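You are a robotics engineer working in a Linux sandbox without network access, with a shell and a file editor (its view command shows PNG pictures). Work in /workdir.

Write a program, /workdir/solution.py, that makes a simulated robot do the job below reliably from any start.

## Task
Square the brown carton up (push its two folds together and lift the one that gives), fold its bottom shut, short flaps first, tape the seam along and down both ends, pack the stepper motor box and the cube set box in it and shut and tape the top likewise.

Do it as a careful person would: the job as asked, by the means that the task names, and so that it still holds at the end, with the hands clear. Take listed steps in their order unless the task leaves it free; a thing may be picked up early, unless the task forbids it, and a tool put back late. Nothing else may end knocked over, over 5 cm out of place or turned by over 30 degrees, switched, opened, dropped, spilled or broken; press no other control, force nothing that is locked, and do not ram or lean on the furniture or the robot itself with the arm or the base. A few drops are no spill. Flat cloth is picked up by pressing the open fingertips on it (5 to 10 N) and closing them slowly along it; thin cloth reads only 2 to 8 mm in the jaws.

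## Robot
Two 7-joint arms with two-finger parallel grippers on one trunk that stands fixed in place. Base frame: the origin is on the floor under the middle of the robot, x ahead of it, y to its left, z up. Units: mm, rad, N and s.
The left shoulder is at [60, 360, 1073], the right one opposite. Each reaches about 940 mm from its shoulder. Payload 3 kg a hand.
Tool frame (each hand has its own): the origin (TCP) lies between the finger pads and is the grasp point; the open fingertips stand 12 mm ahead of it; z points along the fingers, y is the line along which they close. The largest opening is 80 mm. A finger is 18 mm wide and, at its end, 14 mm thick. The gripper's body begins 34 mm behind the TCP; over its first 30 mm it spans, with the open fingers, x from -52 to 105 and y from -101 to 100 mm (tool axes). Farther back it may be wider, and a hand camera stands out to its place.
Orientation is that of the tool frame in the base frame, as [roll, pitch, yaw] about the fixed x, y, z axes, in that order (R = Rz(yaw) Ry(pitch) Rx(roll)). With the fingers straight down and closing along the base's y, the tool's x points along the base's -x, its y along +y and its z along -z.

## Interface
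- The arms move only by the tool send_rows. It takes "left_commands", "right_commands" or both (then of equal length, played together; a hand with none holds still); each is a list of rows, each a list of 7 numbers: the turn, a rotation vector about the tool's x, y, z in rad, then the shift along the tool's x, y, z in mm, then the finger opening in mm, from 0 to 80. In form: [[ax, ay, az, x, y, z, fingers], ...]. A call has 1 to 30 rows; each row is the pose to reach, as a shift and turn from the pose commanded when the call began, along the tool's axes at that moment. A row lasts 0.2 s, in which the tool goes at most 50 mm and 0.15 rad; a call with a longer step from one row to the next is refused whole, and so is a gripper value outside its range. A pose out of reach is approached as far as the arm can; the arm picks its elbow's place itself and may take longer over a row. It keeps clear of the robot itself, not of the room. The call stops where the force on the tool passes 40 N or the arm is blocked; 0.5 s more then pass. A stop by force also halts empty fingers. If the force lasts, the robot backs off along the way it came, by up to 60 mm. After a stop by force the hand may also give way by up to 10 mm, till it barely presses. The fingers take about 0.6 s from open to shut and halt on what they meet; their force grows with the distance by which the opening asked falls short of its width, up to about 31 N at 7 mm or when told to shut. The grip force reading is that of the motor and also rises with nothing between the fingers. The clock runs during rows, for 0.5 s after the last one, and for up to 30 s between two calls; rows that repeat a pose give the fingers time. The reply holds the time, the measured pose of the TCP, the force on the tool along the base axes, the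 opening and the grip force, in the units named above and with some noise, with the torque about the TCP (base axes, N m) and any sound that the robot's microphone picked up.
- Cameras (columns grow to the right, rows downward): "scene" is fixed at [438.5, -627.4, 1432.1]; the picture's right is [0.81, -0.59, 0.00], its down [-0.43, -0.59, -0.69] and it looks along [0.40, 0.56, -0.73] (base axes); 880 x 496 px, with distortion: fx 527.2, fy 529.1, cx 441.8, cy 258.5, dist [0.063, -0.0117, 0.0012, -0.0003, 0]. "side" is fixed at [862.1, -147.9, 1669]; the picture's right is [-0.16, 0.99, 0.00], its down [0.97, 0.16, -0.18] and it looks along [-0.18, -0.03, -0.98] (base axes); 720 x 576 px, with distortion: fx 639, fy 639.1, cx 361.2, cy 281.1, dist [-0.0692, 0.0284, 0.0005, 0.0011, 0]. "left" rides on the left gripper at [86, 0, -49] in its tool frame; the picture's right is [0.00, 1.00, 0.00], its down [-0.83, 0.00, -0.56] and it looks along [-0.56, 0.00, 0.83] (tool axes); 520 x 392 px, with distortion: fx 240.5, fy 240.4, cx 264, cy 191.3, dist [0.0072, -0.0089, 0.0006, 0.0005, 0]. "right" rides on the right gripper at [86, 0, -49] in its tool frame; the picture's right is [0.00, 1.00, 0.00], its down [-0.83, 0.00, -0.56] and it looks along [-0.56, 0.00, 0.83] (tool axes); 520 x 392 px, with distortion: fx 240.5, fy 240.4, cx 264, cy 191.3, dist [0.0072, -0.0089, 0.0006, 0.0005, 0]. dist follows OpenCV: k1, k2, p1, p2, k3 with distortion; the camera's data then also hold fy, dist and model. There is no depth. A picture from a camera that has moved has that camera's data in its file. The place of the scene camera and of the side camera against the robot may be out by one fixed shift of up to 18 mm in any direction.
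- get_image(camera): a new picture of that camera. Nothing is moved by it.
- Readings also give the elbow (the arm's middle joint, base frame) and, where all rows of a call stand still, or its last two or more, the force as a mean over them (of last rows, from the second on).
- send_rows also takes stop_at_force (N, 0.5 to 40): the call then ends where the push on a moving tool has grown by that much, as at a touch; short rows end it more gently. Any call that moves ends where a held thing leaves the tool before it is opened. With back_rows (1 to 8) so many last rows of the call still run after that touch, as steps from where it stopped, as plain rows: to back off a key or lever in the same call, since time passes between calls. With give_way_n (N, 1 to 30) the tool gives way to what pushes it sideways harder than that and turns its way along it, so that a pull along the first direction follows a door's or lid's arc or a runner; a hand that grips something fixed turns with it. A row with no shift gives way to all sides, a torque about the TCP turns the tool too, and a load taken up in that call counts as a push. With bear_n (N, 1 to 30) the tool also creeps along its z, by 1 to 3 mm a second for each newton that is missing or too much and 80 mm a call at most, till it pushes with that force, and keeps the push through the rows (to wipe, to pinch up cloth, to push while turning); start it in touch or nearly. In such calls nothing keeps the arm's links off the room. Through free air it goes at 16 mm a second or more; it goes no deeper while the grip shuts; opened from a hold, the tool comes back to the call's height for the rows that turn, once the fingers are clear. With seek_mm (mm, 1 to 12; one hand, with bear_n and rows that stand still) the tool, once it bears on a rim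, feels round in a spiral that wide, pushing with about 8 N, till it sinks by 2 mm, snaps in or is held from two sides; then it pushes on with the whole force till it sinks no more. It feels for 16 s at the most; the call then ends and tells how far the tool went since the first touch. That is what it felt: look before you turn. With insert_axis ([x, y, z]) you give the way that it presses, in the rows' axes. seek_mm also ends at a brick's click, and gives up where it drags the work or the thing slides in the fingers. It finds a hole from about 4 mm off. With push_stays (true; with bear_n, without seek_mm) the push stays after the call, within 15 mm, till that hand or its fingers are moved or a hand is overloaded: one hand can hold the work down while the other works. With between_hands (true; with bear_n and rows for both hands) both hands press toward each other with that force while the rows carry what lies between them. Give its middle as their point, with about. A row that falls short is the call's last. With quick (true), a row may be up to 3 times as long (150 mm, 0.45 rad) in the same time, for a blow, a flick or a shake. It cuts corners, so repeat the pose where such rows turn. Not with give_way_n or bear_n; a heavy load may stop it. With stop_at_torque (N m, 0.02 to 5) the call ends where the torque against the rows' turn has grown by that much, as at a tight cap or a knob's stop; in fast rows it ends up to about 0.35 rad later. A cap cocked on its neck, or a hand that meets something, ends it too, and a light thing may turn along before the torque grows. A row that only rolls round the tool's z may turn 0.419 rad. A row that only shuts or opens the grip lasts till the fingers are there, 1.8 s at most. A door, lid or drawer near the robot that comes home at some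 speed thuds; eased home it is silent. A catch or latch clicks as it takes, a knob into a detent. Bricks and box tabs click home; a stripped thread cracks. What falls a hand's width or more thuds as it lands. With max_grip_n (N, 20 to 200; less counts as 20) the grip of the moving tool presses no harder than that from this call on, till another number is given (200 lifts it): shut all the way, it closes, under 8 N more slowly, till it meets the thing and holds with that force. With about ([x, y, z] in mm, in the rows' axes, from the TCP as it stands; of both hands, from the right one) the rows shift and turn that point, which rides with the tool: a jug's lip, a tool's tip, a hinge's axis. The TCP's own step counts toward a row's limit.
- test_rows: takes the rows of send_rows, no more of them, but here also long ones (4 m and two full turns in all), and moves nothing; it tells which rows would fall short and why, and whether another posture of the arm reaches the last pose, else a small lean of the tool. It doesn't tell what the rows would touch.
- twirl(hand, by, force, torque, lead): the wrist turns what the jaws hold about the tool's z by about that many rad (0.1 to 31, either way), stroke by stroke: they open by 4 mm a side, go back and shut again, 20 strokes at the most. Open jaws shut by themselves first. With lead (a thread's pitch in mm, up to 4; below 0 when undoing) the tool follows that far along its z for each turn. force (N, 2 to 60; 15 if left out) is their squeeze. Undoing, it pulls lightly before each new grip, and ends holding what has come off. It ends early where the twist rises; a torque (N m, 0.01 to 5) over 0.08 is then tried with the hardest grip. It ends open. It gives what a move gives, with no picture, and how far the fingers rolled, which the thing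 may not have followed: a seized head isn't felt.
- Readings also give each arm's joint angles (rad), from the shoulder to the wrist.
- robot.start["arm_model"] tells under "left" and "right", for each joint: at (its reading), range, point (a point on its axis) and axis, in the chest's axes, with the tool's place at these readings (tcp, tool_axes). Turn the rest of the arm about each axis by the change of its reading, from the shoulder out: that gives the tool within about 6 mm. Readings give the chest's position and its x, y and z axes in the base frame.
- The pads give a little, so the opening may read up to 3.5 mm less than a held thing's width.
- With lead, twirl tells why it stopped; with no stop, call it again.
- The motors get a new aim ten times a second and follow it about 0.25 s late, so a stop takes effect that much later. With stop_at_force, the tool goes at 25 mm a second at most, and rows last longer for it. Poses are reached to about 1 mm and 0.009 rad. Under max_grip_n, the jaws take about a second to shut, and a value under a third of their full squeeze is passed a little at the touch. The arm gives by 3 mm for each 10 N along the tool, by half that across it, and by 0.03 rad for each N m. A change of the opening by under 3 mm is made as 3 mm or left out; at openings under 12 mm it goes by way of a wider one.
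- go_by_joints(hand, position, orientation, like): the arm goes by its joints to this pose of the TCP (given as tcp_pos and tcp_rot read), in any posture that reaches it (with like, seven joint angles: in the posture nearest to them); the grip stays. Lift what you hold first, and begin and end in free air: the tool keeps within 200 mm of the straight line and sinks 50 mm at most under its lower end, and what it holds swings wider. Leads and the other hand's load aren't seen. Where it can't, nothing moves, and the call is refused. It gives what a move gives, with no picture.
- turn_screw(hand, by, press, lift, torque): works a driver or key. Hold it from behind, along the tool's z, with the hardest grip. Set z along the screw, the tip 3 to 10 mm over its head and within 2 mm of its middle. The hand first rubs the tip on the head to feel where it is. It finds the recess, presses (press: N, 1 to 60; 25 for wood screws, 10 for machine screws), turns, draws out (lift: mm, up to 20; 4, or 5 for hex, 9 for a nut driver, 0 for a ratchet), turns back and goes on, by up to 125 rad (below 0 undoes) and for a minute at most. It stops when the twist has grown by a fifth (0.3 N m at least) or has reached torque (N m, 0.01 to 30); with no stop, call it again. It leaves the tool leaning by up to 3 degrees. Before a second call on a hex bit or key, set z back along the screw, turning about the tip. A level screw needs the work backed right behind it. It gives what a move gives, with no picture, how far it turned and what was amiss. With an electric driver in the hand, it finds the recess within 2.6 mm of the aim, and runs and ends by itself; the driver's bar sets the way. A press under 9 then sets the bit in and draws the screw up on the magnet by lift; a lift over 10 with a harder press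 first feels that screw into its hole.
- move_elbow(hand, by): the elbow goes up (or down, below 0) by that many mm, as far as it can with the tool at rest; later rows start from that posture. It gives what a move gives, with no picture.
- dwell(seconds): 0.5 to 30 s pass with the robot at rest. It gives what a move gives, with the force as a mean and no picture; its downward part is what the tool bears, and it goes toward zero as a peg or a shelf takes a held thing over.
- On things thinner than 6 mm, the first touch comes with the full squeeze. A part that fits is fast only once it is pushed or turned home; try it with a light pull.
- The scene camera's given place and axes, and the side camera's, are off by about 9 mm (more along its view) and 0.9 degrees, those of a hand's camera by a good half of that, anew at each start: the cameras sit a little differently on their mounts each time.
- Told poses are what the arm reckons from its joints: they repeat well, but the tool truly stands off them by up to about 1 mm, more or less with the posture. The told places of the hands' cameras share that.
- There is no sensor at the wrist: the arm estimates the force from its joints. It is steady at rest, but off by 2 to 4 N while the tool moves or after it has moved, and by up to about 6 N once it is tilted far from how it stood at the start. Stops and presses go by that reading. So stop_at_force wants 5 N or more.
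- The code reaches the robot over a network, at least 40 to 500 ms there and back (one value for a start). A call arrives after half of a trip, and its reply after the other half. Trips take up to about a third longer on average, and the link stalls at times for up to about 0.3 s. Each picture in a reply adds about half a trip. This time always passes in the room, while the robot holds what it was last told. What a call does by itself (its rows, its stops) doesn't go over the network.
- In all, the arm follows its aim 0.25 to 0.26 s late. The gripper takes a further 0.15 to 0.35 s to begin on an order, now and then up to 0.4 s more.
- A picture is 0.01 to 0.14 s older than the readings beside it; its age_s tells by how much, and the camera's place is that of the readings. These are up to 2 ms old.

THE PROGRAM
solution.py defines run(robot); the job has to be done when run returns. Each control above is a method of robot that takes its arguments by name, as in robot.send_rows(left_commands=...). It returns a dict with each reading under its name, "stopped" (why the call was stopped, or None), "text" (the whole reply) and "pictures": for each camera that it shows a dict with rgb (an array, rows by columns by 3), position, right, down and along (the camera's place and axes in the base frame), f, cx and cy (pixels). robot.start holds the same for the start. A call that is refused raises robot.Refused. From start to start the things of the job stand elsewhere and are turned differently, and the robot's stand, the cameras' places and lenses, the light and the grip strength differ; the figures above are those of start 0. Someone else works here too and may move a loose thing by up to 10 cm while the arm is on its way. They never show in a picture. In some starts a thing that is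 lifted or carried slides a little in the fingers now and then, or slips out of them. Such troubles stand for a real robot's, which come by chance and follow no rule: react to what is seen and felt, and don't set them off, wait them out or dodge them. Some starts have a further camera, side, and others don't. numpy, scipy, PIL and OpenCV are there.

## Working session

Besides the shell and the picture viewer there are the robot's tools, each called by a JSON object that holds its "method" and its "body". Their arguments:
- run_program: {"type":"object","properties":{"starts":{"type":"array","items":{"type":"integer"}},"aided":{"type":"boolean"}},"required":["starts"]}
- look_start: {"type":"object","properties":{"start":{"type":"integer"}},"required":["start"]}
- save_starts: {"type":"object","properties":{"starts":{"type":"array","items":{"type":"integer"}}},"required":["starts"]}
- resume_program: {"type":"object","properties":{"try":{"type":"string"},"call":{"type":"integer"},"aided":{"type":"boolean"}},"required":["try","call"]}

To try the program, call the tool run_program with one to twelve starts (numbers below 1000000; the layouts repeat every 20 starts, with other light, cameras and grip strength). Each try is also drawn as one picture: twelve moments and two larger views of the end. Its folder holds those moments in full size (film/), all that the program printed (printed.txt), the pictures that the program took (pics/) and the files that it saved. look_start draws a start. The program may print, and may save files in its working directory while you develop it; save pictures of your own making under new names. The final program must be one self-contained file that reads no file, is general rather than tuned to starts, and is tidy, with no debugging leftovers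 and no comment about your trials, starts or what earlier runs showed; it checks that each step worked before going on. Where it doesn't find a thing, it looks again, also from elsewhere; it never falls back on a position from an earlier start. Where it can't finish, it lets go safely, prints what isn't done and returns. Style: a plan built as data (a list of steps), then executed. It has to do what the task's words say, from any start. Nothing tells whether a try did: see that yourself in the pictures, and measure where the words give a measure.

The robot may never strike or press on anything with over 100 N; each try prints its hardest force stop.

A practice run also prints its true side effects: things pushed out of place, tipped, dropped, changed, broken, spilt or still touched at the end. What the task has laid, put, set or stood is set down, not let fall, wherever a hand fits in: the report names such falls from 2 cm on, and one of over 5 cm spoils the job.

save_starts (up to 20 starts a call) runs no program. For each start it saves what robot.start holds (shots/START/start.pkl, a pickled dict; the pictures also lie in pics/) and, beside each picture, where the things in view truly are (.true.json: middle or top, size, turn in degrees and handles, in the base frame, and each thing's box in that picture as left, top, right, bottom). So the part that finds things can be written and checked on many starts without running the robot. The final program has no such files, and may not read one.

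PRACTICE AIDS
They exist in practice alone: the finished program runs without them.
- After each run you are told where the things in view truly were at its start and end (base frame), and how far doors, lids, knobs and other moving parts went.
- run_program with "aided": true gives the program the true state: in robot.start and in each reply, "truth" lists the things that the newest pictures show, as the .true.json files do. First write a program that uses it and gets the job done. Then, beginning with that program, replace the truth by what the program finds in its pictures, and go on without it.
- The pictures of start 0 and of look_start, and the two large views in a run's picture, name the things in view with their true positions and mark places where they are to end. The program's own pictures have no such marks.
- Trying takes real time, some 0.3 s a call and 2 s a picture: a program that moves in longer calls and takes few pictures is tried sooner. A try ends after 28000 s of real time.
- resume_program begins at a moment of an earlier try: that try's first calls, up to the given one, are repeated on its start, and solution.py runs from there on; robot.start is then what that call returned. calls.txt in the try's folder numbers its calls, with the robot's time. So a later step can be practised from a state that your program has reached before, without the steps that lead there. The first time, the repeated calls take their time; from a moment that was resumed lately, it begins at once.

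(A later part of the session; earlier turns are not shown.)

View /workdir/tmp/m.png

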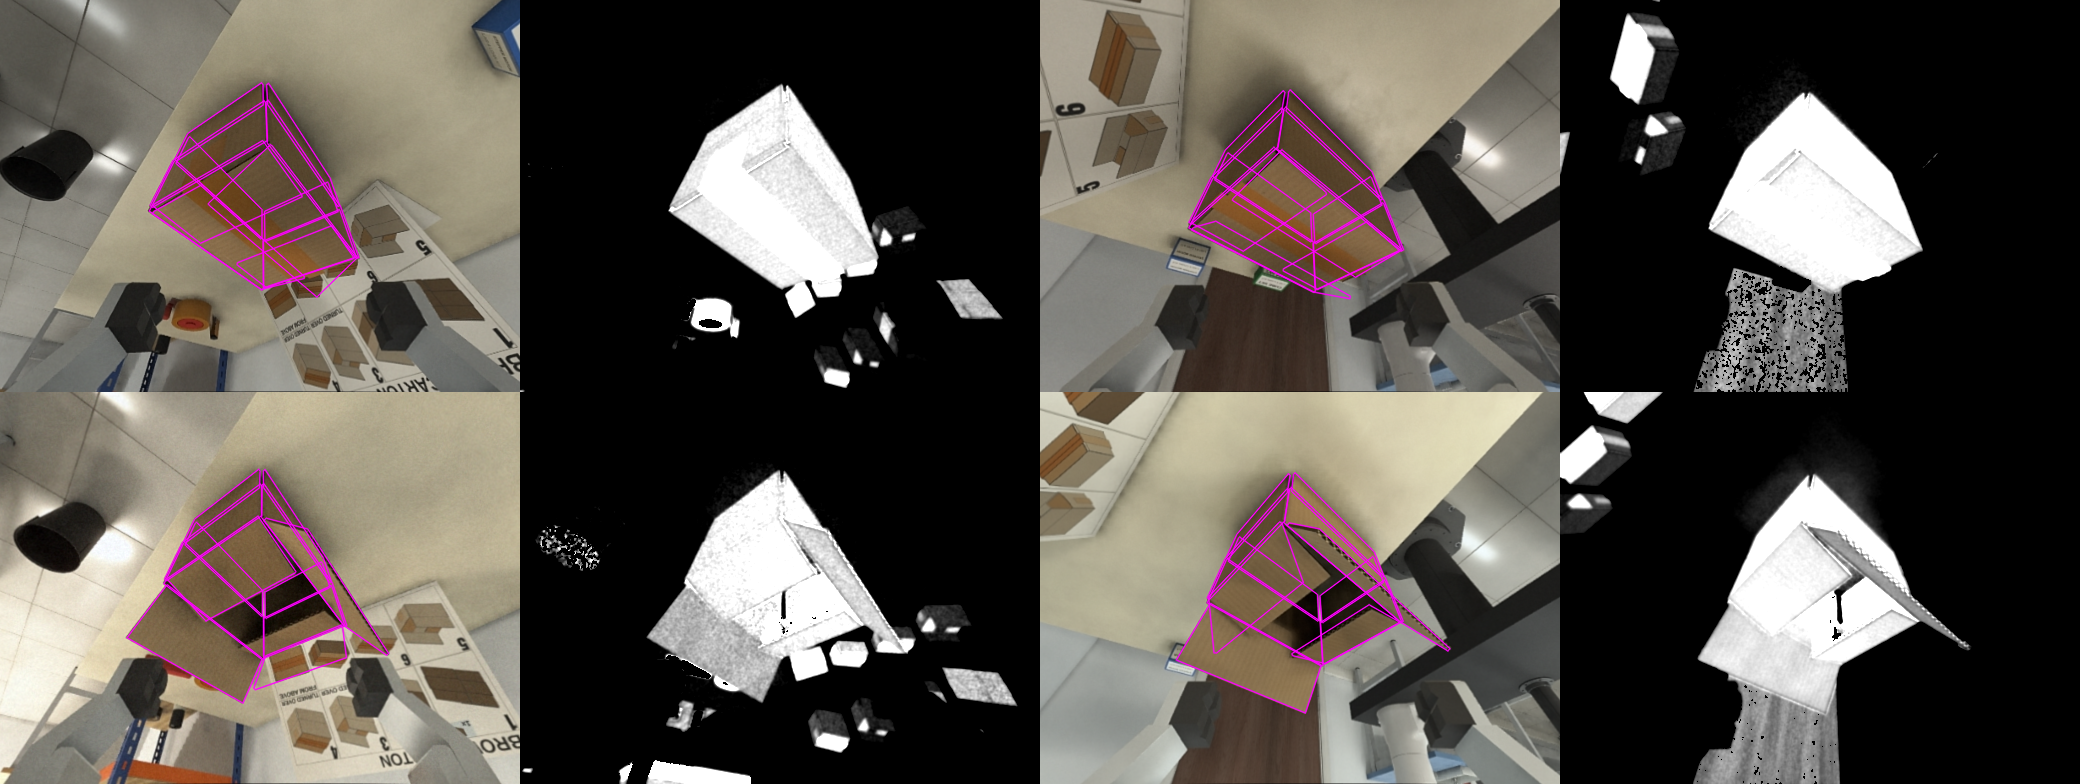

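```bash
cd /workdir && wc -l fin/* && ls runs | tail -30
```

```text
   85 fin/a_head.py
  125 fin/b_models.py
  356 fin/c_vision.py
  117 fin/d_arms.py
  137 fin/e_job.py
  185 fin/f_boxes.py
  160 fin/g_carton.py
   97 fin/h_flaps.py
  144 fin/i_tape.py
   81 fin/j_plan.py
 1487 total
031_start15
032_start0
032_start13
032_start14
032_start19
032_start4
032_start8
033_start0
033_start15
033_start6
033_start8
034_start2
035_start15
036_start15
037_start15
038_start15
038_start6
039_start6
040_start0
040_start1
040_start10
040_start11
040_start12
040_start13
040_start3
040_start4
040_start5
040_start7
040_start8
040_start9
```

```bash
cd /workdir && cat fin/a_head.py fin/b_models.py
```

```text
"""Square a flat carton, shut and tape its bottom, pack two boxes in it, shut and tape its top.

Things are found with the two hand cameras, by fitting their shapes to coloured outlines.
The job is the list PLAN at the end of the file. Lengths are in mm, angles in degrees.
"""
import itertools
from collections import Counter
from dataclasses import dataclass, replace

import cv2
import numpy as np
from scipy.optimize import least_squares
from scipy.spatial.transform import Rotation


class Trouble(Exception):
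    """A step did not go as meant; it may be tried again."""


# ---------------------------------------------------------------- geometry

X, Y, Z = np.eye(3)


def unit(v):
    return np.asarray(v, float) / np.linalg.norm(v)


def sin_cos(angle):
    return np.sin(np.radians(angle)), np.cos(np.radians(angle))


def wrap(angle, period=360):
    return (angle + period / 2) % period - period / 2


def heading(yaw):
    s, c = sin_cos(yaw)
    return np.array([c, s, 0.0])


def yaw_of(v):
    return np.degrees(np.arctan2(v[1], v[0]))


def turn(axis, angle):
    return Rotation.from_rotvec(unit(axis) * np.radians(angle)).as_matrix()


def pose(position, rotation=np.eye(3)):
    T = np.eye(4)
    T[:3, :3], T[:3, 3] = rotation, position
    return T


def moved(T, by):
    return pose(T[:3, 3] + by, T[:3, :3])


def carry(T, points):
    return np.asarray(points) @ T[:3, :3].T + T[:3, 3]


def facing(z, x):
    """Axes with this z, and with their x as near to the given one as may be."""
    z = unit(z)
    y = unit(np.cross(z, x))
    return np.column_stack([np.cross(y, z), y, z])


def leaning(side, lean=0):
    """Fingers down with the camera on this side, and the wrist leant over to it."""
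    s, c = sin_cos(lean)
    return facing(-Z * c - unit(side) * s, unit(side) * c - Z * s)


def fingertip(point, rotation, edge=0):
    """The tool pose that has the fingers' end at this point; edge 1 is their edge by the camera."""
    return pose(point - rotation @ [9 * edge, 0, 12], rotation)


def flat_distance(a, b):
    return np.hypot(a[0] - b[0], a[1] - b[1])


# ---------------------------------------------------------------- shapes: lists of convex parts

LENGTH, WIDTH, BOARD, FLAP = 200.0, 140.0, 3.2, 70.5
LONG_HINGE, SHORT_HINGE = 45.7, 41.8        # from the middle of the walls to the flaps' creases
FLAT = 2.3                                  # the angle between the walls of the flat carton
STEPPER, CUBE = 'stepper motor box', 'cube set box'
BOX_SIZE = {STEPPER: (70.0, 50.0, 50.0), CUBE: (80.0, 55.0, 30.0)}
BOX_COLOUR = {STEPPER: 'blue', CUBE: 'green'}
ROLLER = np.array([141.5, -50.5, 0.0])      # in the gun's frame, whose x runs from handle to nose
GUN_HEIGHT = 29.0                           # of that frame over the bench
CORNERS = np.array(list(itertools.product((-1.0, 1.0), repeat=3)))


def block(xs, ys, zs):
    return np.array(list(itertools.product(xs, ys, zs)), float)


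def disc(x, y, zs, radius):
    rim = np.linspace(0, 2 * np.pi, 24, endpoint=False)
    return np.array([[x + radius * np.cos(a), y + radius * np.sin(a), z] for a in rim for z in zs])


def placed(T, parts):
    return [carry(T, part) for part in parts]


def lowest(parts):
    return np.vstack(parts)[:, 2].min()


def highest(parts):
    return np.vstack(parts)[:, 2].max()


@dataclass(frozen=True)
class Carton:
    """The carton at rest on the bench.

    Its frame lies at its middle, with x along the long walls and z toward the end that is worked on.
    Flaps are listed by their side (-y, +x, +y, -x); 0 is straight out and 90 is shut."""
    bench: float
    x: float
    y: float
    yaw: float
    wall: float = FLAT
    flaps: tuple = (0, 0, 0, 0)
    other_flaps: float = 0
    roll: float = 90
    pitch: float = 0

    def shape(self):
        s, c = sin_cos(self.wall)
        long, short = X * LENGTH / 2, np.array([c, s, 0]) * WIDTH / 2
        parts = []
        for i, (middle, along) in enumerate(((-short, long), (long, short), (short, -long), (-long, -short))):
            way = unit(along)
            out = np.array([way[1], -way[0], 0])
            middle, hinge = middle + out * BOARD / 2, (LONG_HINGE, SHORT_HINGE)[i % 2]
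            parts.append(middle + CORNERS @ [along, out * BOARD / 2, Z * hinge])
            for end, angle in ((Z, self.flaps[i]), (-Z, self.other_flaps)):
                s, c = sin_cos(angle)
                reach = (end * c - out * s) * FLAP / 2
                parts.append(middle + end * hinge + reach
                             + CORNERS @ [along - 3.5 * way, (out * c + end * s) * BOARD / 2, reach])
        return parts

    def axes(self):
        return Rotation.from_euler('xyz', [self.roll, self.pitch, self.yaw], degrees=True).as_matrix()

    def parts(self):
        parts = placed(pose([self.x, self.y, 0], self.axes()), self.shape())
        return [part + rise for rise in [Z * (self.bench - lowest(parts))] for part in parts]

    def frame(self):
        return pose(np.mean(self.parts()[::3], axis=(0, 1)), self.axes())

    def mouth(self):
        """The same frame, at the level of the long flaps' creases."""
        return self.frame() @ pose(Z * LONG_HINGE)


@dataclass(frozen=True)
class Box:
    """A box at rest on a level; its size is given as it stands, the longer side first."""
    level: float
    x: float
    y: float
    yaw: float
    size: tuple

    def frame(self):
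        return pose([self.x, self.y, self.level], turn(Z, self.yaw))

    def parts(self):
        return placed(self.frame(), [(CORNERS + Z) * self.size / 2])


GUN_RED = [block((-150.5, -24), (-26.5, -7), (-10.5, 15)), disc(36.2, 10, (25.3,), 36.4)]
GUN_BODY = [block((-152, -24), (-28, -6), (-15, 16)), block((-30, 154), (-63, 65), (-29, 26))]


def finger_shape(opening):
    return [block((-9, 9), (s * opening / 2, s * (opening / 2 + thick)), zs)
            for s in (-1, 1) for thick, zs in ((14, (-8, 12)), (19, (-20, -8)), (26, (-36, -20)))]


def hand_shape(opening):
    return finger_shape(opening) + [block((-24, 24), (-101, 101), (-100, -35)),
                                    block((-52, -20), (-15, 15), (-85, -45)),
                                    block((20, 106), (-17, 17), (-85, -47))]


def clearance(parts, others):
    """A lower bound of the gap between two sets of blocks; below 0 where they overlap."""
    least = np.inf
    for a, b in itertools.product(parts, others):
        edges = [part[[4, 2, 1]] - part[0] for part in (a, b)]
        ways = np.vstack([*edges, np.cross(edges[0][:, None], edges[1][None]).reshape(-1, 3)])
        size = np.linalg.norm(ways, axis=1)
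        ways = ways[size > 1e-6] / size[size > 1e-6, None]
        p, q = a @ ways.T, b @ ways.T
        least = min(least, np.maximum(p.min(0) - q.max(0), q.min(0) - p.max(0)).max())
    return least
```

```bash
cd /workdir && cat fin/c_vision.py
```

```text
# ---------------------------------------------------------------- seeing

CAMERA_PLACE = np.array([86.0, 0.0, -49.0])     # in the tool frame
CAMERA_AXES = np.column_stack([[0, 1, 0], [-0.8262, 0, -0.5634], [-0.5634, 0, 0.8262]])
CARD_TINT = np.array([0.17, -0.19])             # log(red / green), log(blue / green), less the bench's


def looking(eye, target):
    """The tool pose that has its camera at eye and the target in mid picture, fingers down."""
    along = unit(np.subtract(target, eye))
    right = unit(np.cross(along, -Z))
    R = np.column_stack([right, np.cross(along, right), along]) @ CAMERA_AXES.T
    return pose(eye - R @ CAMERA_PLACE, R)


def orbit(target, azimuth, elevation, distance):
    s, c = sin_cos(elevation)
    return looking(target + distance * (heading(azimuth) * c + Z * s), target)


class Camera:
    """What has been learnt of a hand camera: how it sits on its mount, and its colour cast."""

    def __init__(self):
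        self.mount = np.eye(4)
        self.bench_tint = None


class View:
    """One picture of a hand camera."""

    def __init__(self, picture, camera, tool, opening):
        self.camera, self.tool, self.layers = camera, tool, {}
        self.lens = np.array([[picture['f'], 0, picture['cx']], [0, picture['fy'], picture['cy']], [0, 0, 1]])
        self.told = pose(picture['position'], Rotation.from_matrix(
            np.column_stack([picture['right'], picture['down'], picture['along']])).as_matrix())
        rgb = cv2.undistort(picture['rgb'], self.lens, np.array(picture['dist'], float))
        light = np.log(cv2.GaussianBlur(rgb.astype(np.float32), (0, 0), 0.7) + 4)
        self.tint = light[..., [0, 2]] - light[..., [1]]
        self.light = light.mean(2)
        hidden = cv2.dilate(self.mask(placed(tool, finger_shape(opening))), np.ones((27, 27), np.uint8))
        self.usable = np.pad(1 - hidden[5:-5, 5:-5], 5).astype(np.float32)

    def project(self, points):
        T = self.told @ self.camera.mount
        local = (points - T[:3, 3]) @ T[:3, :3] @ self.lens.T
        return local[..., :2] / np.maximum(local[..., 2:], 8.0)

    def mask(self, parts):
        image = np.zeros(self.light.shape, np.uint8)
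        for part in parts:
            corners = np.clip(self.project(part), -3000, 3000)
            cv2.fillConvexPoly(image, cv2.convexHull(np.round(corners * 8).astype(np.int32)), 1, shift=3)
        return image

    def layer(self, colour):
        """How far each pixel has this colour, from 0 to 1."""
        if colour not in self.layers:
            red, blue = np.moveaxis(self.tint - self.camera.bench_tint, 2, 0)
            brown = (red * CARD_TINT[0] + blue * CARD_TINT[1]) / (CARD_TINT @ CARD_TINT)
            off = np.abs(red * CARD_TINT[1] - blue * CARD_TINT[0]) / (CARD_TINT @ CARD_TINT)
            if colour == 'blue':
                share = self.solid((blue - red > 0.65) & (blue > 0.1 - 0.9 * red), blue - red, 0.09)
            elif colour == 'green':
                share = self.solid((red < -0.2) & (blue < 0.1 - 0.9 * red), -red - blue / 2, 0.06)
            else:
                share = {'card': np.where(off < 0.4 + 0.35 * brown, (brown - 0.1) / 0.9, 0),
                         'bench': 2 - np.hypot(red, blue) / 0.04,
                         'red': (red + blue - 0.15) / 0.6 * (red > 0.2)}[colour]
            self.layers[colour] = np.clip(share, 0, 1).astype(np.float32)
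        return self.layers[colour]

    def solid(self, strong, strength, faint):
        """A box's whole face: its strong colour, the thin rims of it round the white labels, and those."""
        ridges = cv2.morphologyEx(strength.astype(np.float32), cv2.MORPH_TOPHAT, np.ones((7, 7), np.uint8))
        blobs = (strong | (ridges > faint) & (strength > 1.3 * faint) & (self.light > 3.8)).astype(np.uint8)
        count, labels = cv2.connectedComponents(blobs)
        solid = np.zeros(blobs.shape, np.uint8)
        for label in np.flatnonzero(np.bincount(labels[strong], minlength=count) > 15):
            core = np.argwhere(strong & (labels == label))
            points = np.argwhere(labels == label)
            points = points[np.hypot(*(points - core.mean(0)).T) < 1.2 * np.hypot(*np.ptp(core, axis=0))]
            cv2.fillConvexPoly(solid, cv2.convexHull(points[:, ::-1].astype(np.int32)), 1)
        return cv2.GaussianBlur(solid.astype(np.float32), (0, 0), 0.6)


def sample(image, pixels):
    pixels = pixels.astype(np.float32)
    return cv2.remap(image, pixels[..., 0], pixels[..., 1], cv2.INTER_LINEAR, borderValue=0)


def overlap(parts, views, colour):
    """How well the shape covers the colour and no more: 1 where they agree in all the views."""
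    hit = size = spill = rim = 0.0
    for view in views:
        inside = view.mask(parts)
        x, y, w, h = cv2.boundingRect(inside)
        crop = np.s_[max(y - 8, 0):y + h + 8, max(x - 8, 0):x + w + 8]
        inside, usable, share = inside[crop], view.usable[crop], view.layer(colour)[crop]
        around = (cv2.dilate(inside, np.ones((13, 13), np.uint8)) - inside) * usable
        inside = inside * usable
        hit, size = hit + (share * inside).sum(), size + inside.sum()
        spill, rim = spill + (share * around).sum(), rim + around.sum()
    return hit / (size + 30) - 0.5 * spill / (rim + 30)


def search(shape, guess, doubt, views, colour):
    """Roughly fit the numbers of shape(numbers), one at a time, so that the shape covers the colour."""
    votes = [(2 * view.layer(colour) - 1) * view.usable for view in views]

    def worth(values):
        parts = shape(values)
        return (sum(vote[view.mask(parts) > 0].sum() for view, vote in zip(views, votes))
                - 40 * np.sum(np.abs(values - guess) / doubt))

    numbers = guess
    for scale, loose in ((1, 3), (0.3, 3), (1, None), (0.3, None), (0.1, None)):
        for i in np.flatnonzero(doubt[:loose] > 3):
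            steps = np.outer(np.linspace(-2, 2, 9) * doubt[i] * scale, np.eye(len(guess))[i])
            numbers = max(numbers + steps, key=worth)
    return numbers


def outline_matches(parts, view, colour, reach):
    """Points on the shape's outline, each with the nearby edge of the colour along its normal."""
    starts, ends, shares, normals = [], [], [], []
    corners, first = view.project(np.vstack(parts)), 0
    for part in parts:
        ring = first + cv2.convexHull(corners[first:first + len(part)].astype(np.float32), returnPoints=False)[:, 0]
        first += len(part)
        for i, j in zip(ring, np.roll(ring, -1)):
            edge = corners[j] - corners[i]
            count = int(min(np.hypot(*edge) / 4, 150))
            if count:
                starts, ends = starts + [i] * count, ends + [j] * count
                shares += list((np.arange(count) + 0.5) / count)
                normals += [unit([edge[1], -edge[0]])] * count
    if not starts:
        return None
    blend = np.zeros((len(starts), len(corners)))
    blend[np.arange(len(starts)), starts] = 1 - np.array(shares)
    blend[np.arange(len(starts)), ends] = shares
    pixels, normals = view.project(blend @ np.vstack(parts)), np.array(normals)
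    steps = np.arange(-reach - 3, reach + 3.1, 0.5)
    lines = pixels[:, None] + steps[:, None] * normals[:, None]
    inner = sample(view.mask(parts).astype(np.float32), pixels[:, None] + np.array([[2], [4]]) * normals[:, None])
    bell = np.arange(-6, 7) * np.exp(-np.arange(-6, 7) ** 2 / 14)
    drop = cv2.filter2D(sample(view.layer(colour), lines), -1, -bell[None] / bell[7:].sum())
    drop *= cv2.erode(sample(view.usable, lines), np.ones((1, 13), np.uint8)) > 0.99
    best = 6 + np.argmax((drop * (1 - 0.3 * np.abs(steps) / reach))[:, 6:-6], axis=1)
    before, peak, after = (drop[np.arange(len(best)), best + k] for k in (-1, 0, 1))
    offset = steps[best] + np.clip(0.25 * (after - before) / np.maximum(2 * peak - before - after, 1e-4), -0.5, 0.5)
    shown = (inner.max(1) < 0.3) & (sample(view.usable, pixels[:, None])[:, 0] > 0.99)
    found = shown & (peak > 0.35)
    return blend[found], normals[found], (pixels + offset[:, None] * normals)[found], shown.sum()


def align(shape, guess, doubt, views, colour, reaches=(14, 8, 4, 3)):
    """Fit the numbers of shape(numbers) to the views; doubt is how far each may be out.

    Returns the numbers and the share of the outline that lies on an edge of the colour."""
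    numbers = guess = np.array(guess, float)
    for reach in reaches:
        parts = shape(numbers)
        matches = [(view, *m) for view in views for m in [outline_matches(parts, view, colour, reach)] if m]

        def misses(values):
            corners = np.vstack(shape(values))
            return np.concatenate([((view.project(blend @ corners) - edge) * normals).sum(1)
                                   for view, blend, normals, edge, _ in matches] + [np.zeros(0)])

        def cost(values):
            miss = misses(values)
            return np.r_[miss / (1 + (miss / (reach / 5)) ** 2) ** 0.35, (values - guess) / doubt]

        numbers = least_squares(cost, numbers, x_scale=doubt, max_nfev=15).x
    return numbers, (np.abs(misses(numbers)) < 2).sum() / (sum(m[-1] for m in matches) + 10)


class Map:
    """The bench seen from above, on a grid."""

    STEP = 5.0
    xs, ys = np.arange(330, 1150, STEP), np.arange(-850, 600, STEP)

    @classmethod
    def layers(cls, views, colour, height):
        """For each view the colour at this height, and whether the view shows the place."""
        grid = np.stack(np.broadcast_arrays(cls.xs[:, None], cls.ys[None], height), -1)
        pixels = [view.project(grid) for view in views]
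        shown = np.array([sample(view.usable, p) > 0.99 for view, p in zip(views, pixels)])
        return np.array([sample(view.layer(colour), p) for view, p in zip(views, pixels)]) * shown, shown

    @classmethod
    def mean(cls, views, colour, height):
        shares, shown = cls.layers(views, colour, height)
        return (shares.sum(0) / (shown.sum(0) + 0.2)).astype(np.float32)

    @classmethod
    def places(cls, image, parts, yaws, count=4):
        """The likeliest (x, y, yaw) of these parts' footprint in a map, best first."""
        half = int(np.hypot(*np.vstack(parts)[:, :2].T).max() / cls.STEP) + 6
        found = []
        for yaw in yaws:
            inside = np.zeros((2 * half + 1,) * 2, np.uint8)
            for part in placed(pose([0, 0, 0], turn(Z, yaw)), parts):
                cells = np.round(part[:, 1::-1] / cls.STEP + half).astype(np.int32)
                cv2.fillConvexPoly(inside, cv2.convexHull(cells), 1)
            around = cv2.dilate(inside, np.ones((9, 9), np.uint8)) - inside
            score = cv2.filter2D(image, -1, inside / inside.sum() - 0.6 * around / around.sum(),
                                 borderType=cv2.BORDER_CONSTANT)
            for _ in range(count):
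                i, j = np.unravel_index(score.argmax(), score.shape)
                found.append((score[i, j], cls.xs[i], cls.ys[j], yaw))
                cv2.circle(score, (int(j), int(i)), 14, -1, -1)
        chosen = []
        for _, *place in sorted(found, reverse=True):
            if len(chosen) < count and all(np.hypot(place[0] - p[0], place[1] - p[1]) > 60 for p in chosen):
                chosen.append(place)
        return chosen


def bench_tint(views, height):
    """The commonest pale, warm tint in the space before the robot."""
    grid = np.stack(np.meshgrid(np.arange(560, 1000, 6), np.arange(-550, 350, 6), [height]), -1)[:, :, 0]
    tints = np.vstack([sample(v.tint, v.project(grid))[sample(v.usable, v.project(grid)) > 0.99] for v in views])
    counts, reds, blues = np.histogram2d(*tints.T, bins=(26, 28), range=((-0.09, 0.17), (-0.28, 0.0)))
    i, j = np.unravel_index(cv2.GaussianBlur(counts, (0, 0), 1).argmax(), counts.shape)
    return np.median(tints[np.hypot(*(tints - [reds[i], blues[j]]).T) < 0.04], axis=0)


def bench_edges(views, bench):
    """x of the bench's near edge and y of its left end."""
    top = (Map.mean(views, 'bench', bench) > 0.6).astype(np.uint8)
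    top = cv2.morphologyEx(top, cv2.MORPH_OPEN, np.ones((5, 5), np.uint8)).astype(bool)
    columns = top[:, (np.abs(Map.ys) < 300) & top.any(0)]
    near = np.percentile(Map.xs[columns.argmax(0)], 25)
    rows = top[(Map.xs > near) & (Map.xs < near + 280) & top.any(1)]
    return near, np.median(Map.ys[::-1][rows[:, ::-1].argmax(1)])


def find_flat_carton(views, bench):
    """The flat carton or None; its yaw runs from the fold nearer to its slots to the other."""
    def shape(numbers):
        return Carton(bench, *numbers).parts()

    def slot_contrast(x, y, yaw):
        T = pose([x, y, bench + 11], turn(Z, yaw))
        lines = [carry(T, block(np.arange(u - 9, u + 10, 1.5), np.r_[-105:-50:5, 55:110:5], [0])).reshape(13, -1, 3)
                 for u in (-30, 30)]
        contrast = np.zeros(2)
        for view in views:
            pixels = [view.project(line) for line in lines]
            if all(sample(view.usable, p).min() > 0.99 for p in pixels):
                contrast += [np.mean(np.ptp(sample(view.light, p), axis=0)) for p in pixels]
        return contrast

    places = Map.places(Map.mean(views, 'card', bench + 8), shape((0, 0, 0)), range(-180, 0, 4), 2)
    (x, y, yaw), fit = max((align(shape, p, (30, 30, 10), views, 'card') for p in places), key=lambda f: f[1])
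    near, far = slot_contrast(x, y, yaw)
    if fit < 0.3 or overlap(shape((x, y, yaw)), views, 'card') < 0.6 or near == far:
        return None
    place, _ = align(shape, (x, y, wrap(yaw if near > far else yaw + 180)), (10, 10, 3), views, 'card', (5, 3))
    return Carton(bench, *place)


def calibrate(cameras, views, carton):
    """Fit the cameras' mounts and the bench's height to the flat carton, seen from all round."""
    def shape(numbers):
        for camera, mount in zip(cameras, numbers[4:].reshape(-1, 6)):
            camera.mount = pose(mount[:3], Rotation.from_rotvec(np.radians(mount[3:])).as_matrix())
        return Carton(*numbers[:4]).parts()

    guess = np.r_[carton.bench, carton.x, carton.y, carton.yaw, np.zeros(6 * len(cameras))]
    doubt = np.r_[40, 30, 30, 10, np.tile([4, 4, 4, 0.8, 0.8, 0.8], len(cameras))]
    numbers, fit = align(shape, guess, doubt, views, 'card', (20, 14, 8, 5, 3, 3))
    shape(numbers)
    return Carton(*numbers[:4]) if fit > 0.6 else None


def find_carton(views, expected):
    """The carton, lying or standing as expected but anywhere near and with its folds measured, or None."""
    def carton(numbers):
        return replace(expected, x=numbers[0], y=numbers[1], yaw=numbers[2], wall=numbers[3],
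                       flaps=tuple(numbers[4:]))

    def shape(numbers):
        return carton(numbers).parts()

    upright = expected.roll == expected.pitch == 0
    guess = np.r_[expected.x, expected.y, expected.yaw, expected.wall, expected.flaps]
    doubt = np.r_[40, 40, 15, 40 if expected.roll else 0.5 if expected.other_flaps else 6, [45 if upright else 2] * 4]
    numbers = search(shape, guess, doubt, views, 'card')
    numbers, fit = align(shape, numbers, np.minimum(doubt, 12), views, 'card', (8, 5, 3))
    return carton(numbers) if fit > 0.55 and overlap(shape(numbers), views, 'card') > 0.65 else None


def carton_shift(carton, views):
    """How far, at its ends, the views show the carton to have been moved."""
    def shape(numbers):
        return replace(carton, x=numbers[0], y=numbers[1], yaw=numbers[2]).parts()

    guess = np.array([carton.x, carton.y, carton.yaw])
    shift = search(shape, guess, np.array([30, 30, 10]), views, 'card') - guess
    return np.hypot(*shift[:2]) + abs(np.radians(shift[2])) * LENGTH / 2


def tape_shown(carton, views):
    """The share of the far end, the seam and the near end that is redder than the board beside it."""
    mouth, shares = carton.mouth(), []
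    down, along = range(-46, -7, 4), range(-94, 95, 4)
    for xs, zs, out in (([103], down, X), (along, [2], Z), ([-103], down, -X)):
        view = max(views, key=lambda v: unit(v.told[:3, 3] - mouth[:3, 3]) @ mouth[:3, :3] @ out)
        points = np.array([carry(mouth, block(xs, [y], zs)) for y in (-15, -9, 9, 15, -48, -42, 42, 48)])
        red = sample(view.tint, view.project(points))[..., 0]
        shares.append(np.mean(np.median(red[:4], axis=0) - np.median(red[4:]) > 0.03))
    return shares


def refit_box(name, box, views, reaches=(14, 8, 4, 3)):
    """The box fitted from about where it is, and how well it then agrees with the views."""
    def shape(numbers):
        return Box(box.level, *numbers, box.size).parts()

    place, fit = align(shape, (box.x, box.y, box.yaw), (40, 40, 60), views, BOX_COLOUR[name], reaches)
    return Box(box.level, *place, box.size), (fit + overlap(shape(place), views, BOX_COLOUR[name])) / 2


def find_box(name, views, level, where):
    """The box, on whichever face it rests, at a place for which where(x, y) holds; or None."""
    colour, (a, b, c) = BOX_COLOUR[name], BOX_SIZE[name]
    best, score = None, 0.55
    image = Map.mean(views, colour, level + c * 0.6) * where(Map.xs[:, None], Map.ys[None])
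    for x, y, _ in Map.places(image, [CORNERS * 28], [0], 3):
        near = [v for v in views if overlap([CORNERS * 15 + [x, y, level + 20]], [v], colour) > 0.05]
        for size, yaw in itertools.product({(a, b, c), (a, c, b), (b, c, a)} if near else (), (0, 45, 90, 135)):
            box, worth = refit_box(name, Box(level, x, y, yaw, size), near, (20, 10, 5, 3))
            worth += 0.03 * (size == (a, b, c))
            if worth > score and where(box.x, box.y):
                best, score = box, worth
    return best


def find_gun(views, bench):
    """The pose of the tape gun as it lies on the bench, or None."""
    def frame(numbers):
        return pose([*numbers[:2], bench + GUN_HEIGHT], turn(Z, numbers[2]))

    def shape(numbers):
        return placed(frame(numbers), GUN_RED)

    places = Map.places(Map.mean(views, 'red', bench + 45), GUN_RED, range(-180, 180, 6), 2)
    place, fit = max((align(shape, p, (30, 30, 15), views, 'red') for p in places), key=lambda f: f[1])
    return frame(place) if fit > 0.4 and overlap(shape(place), views, 'red') > 0.6 else None
```

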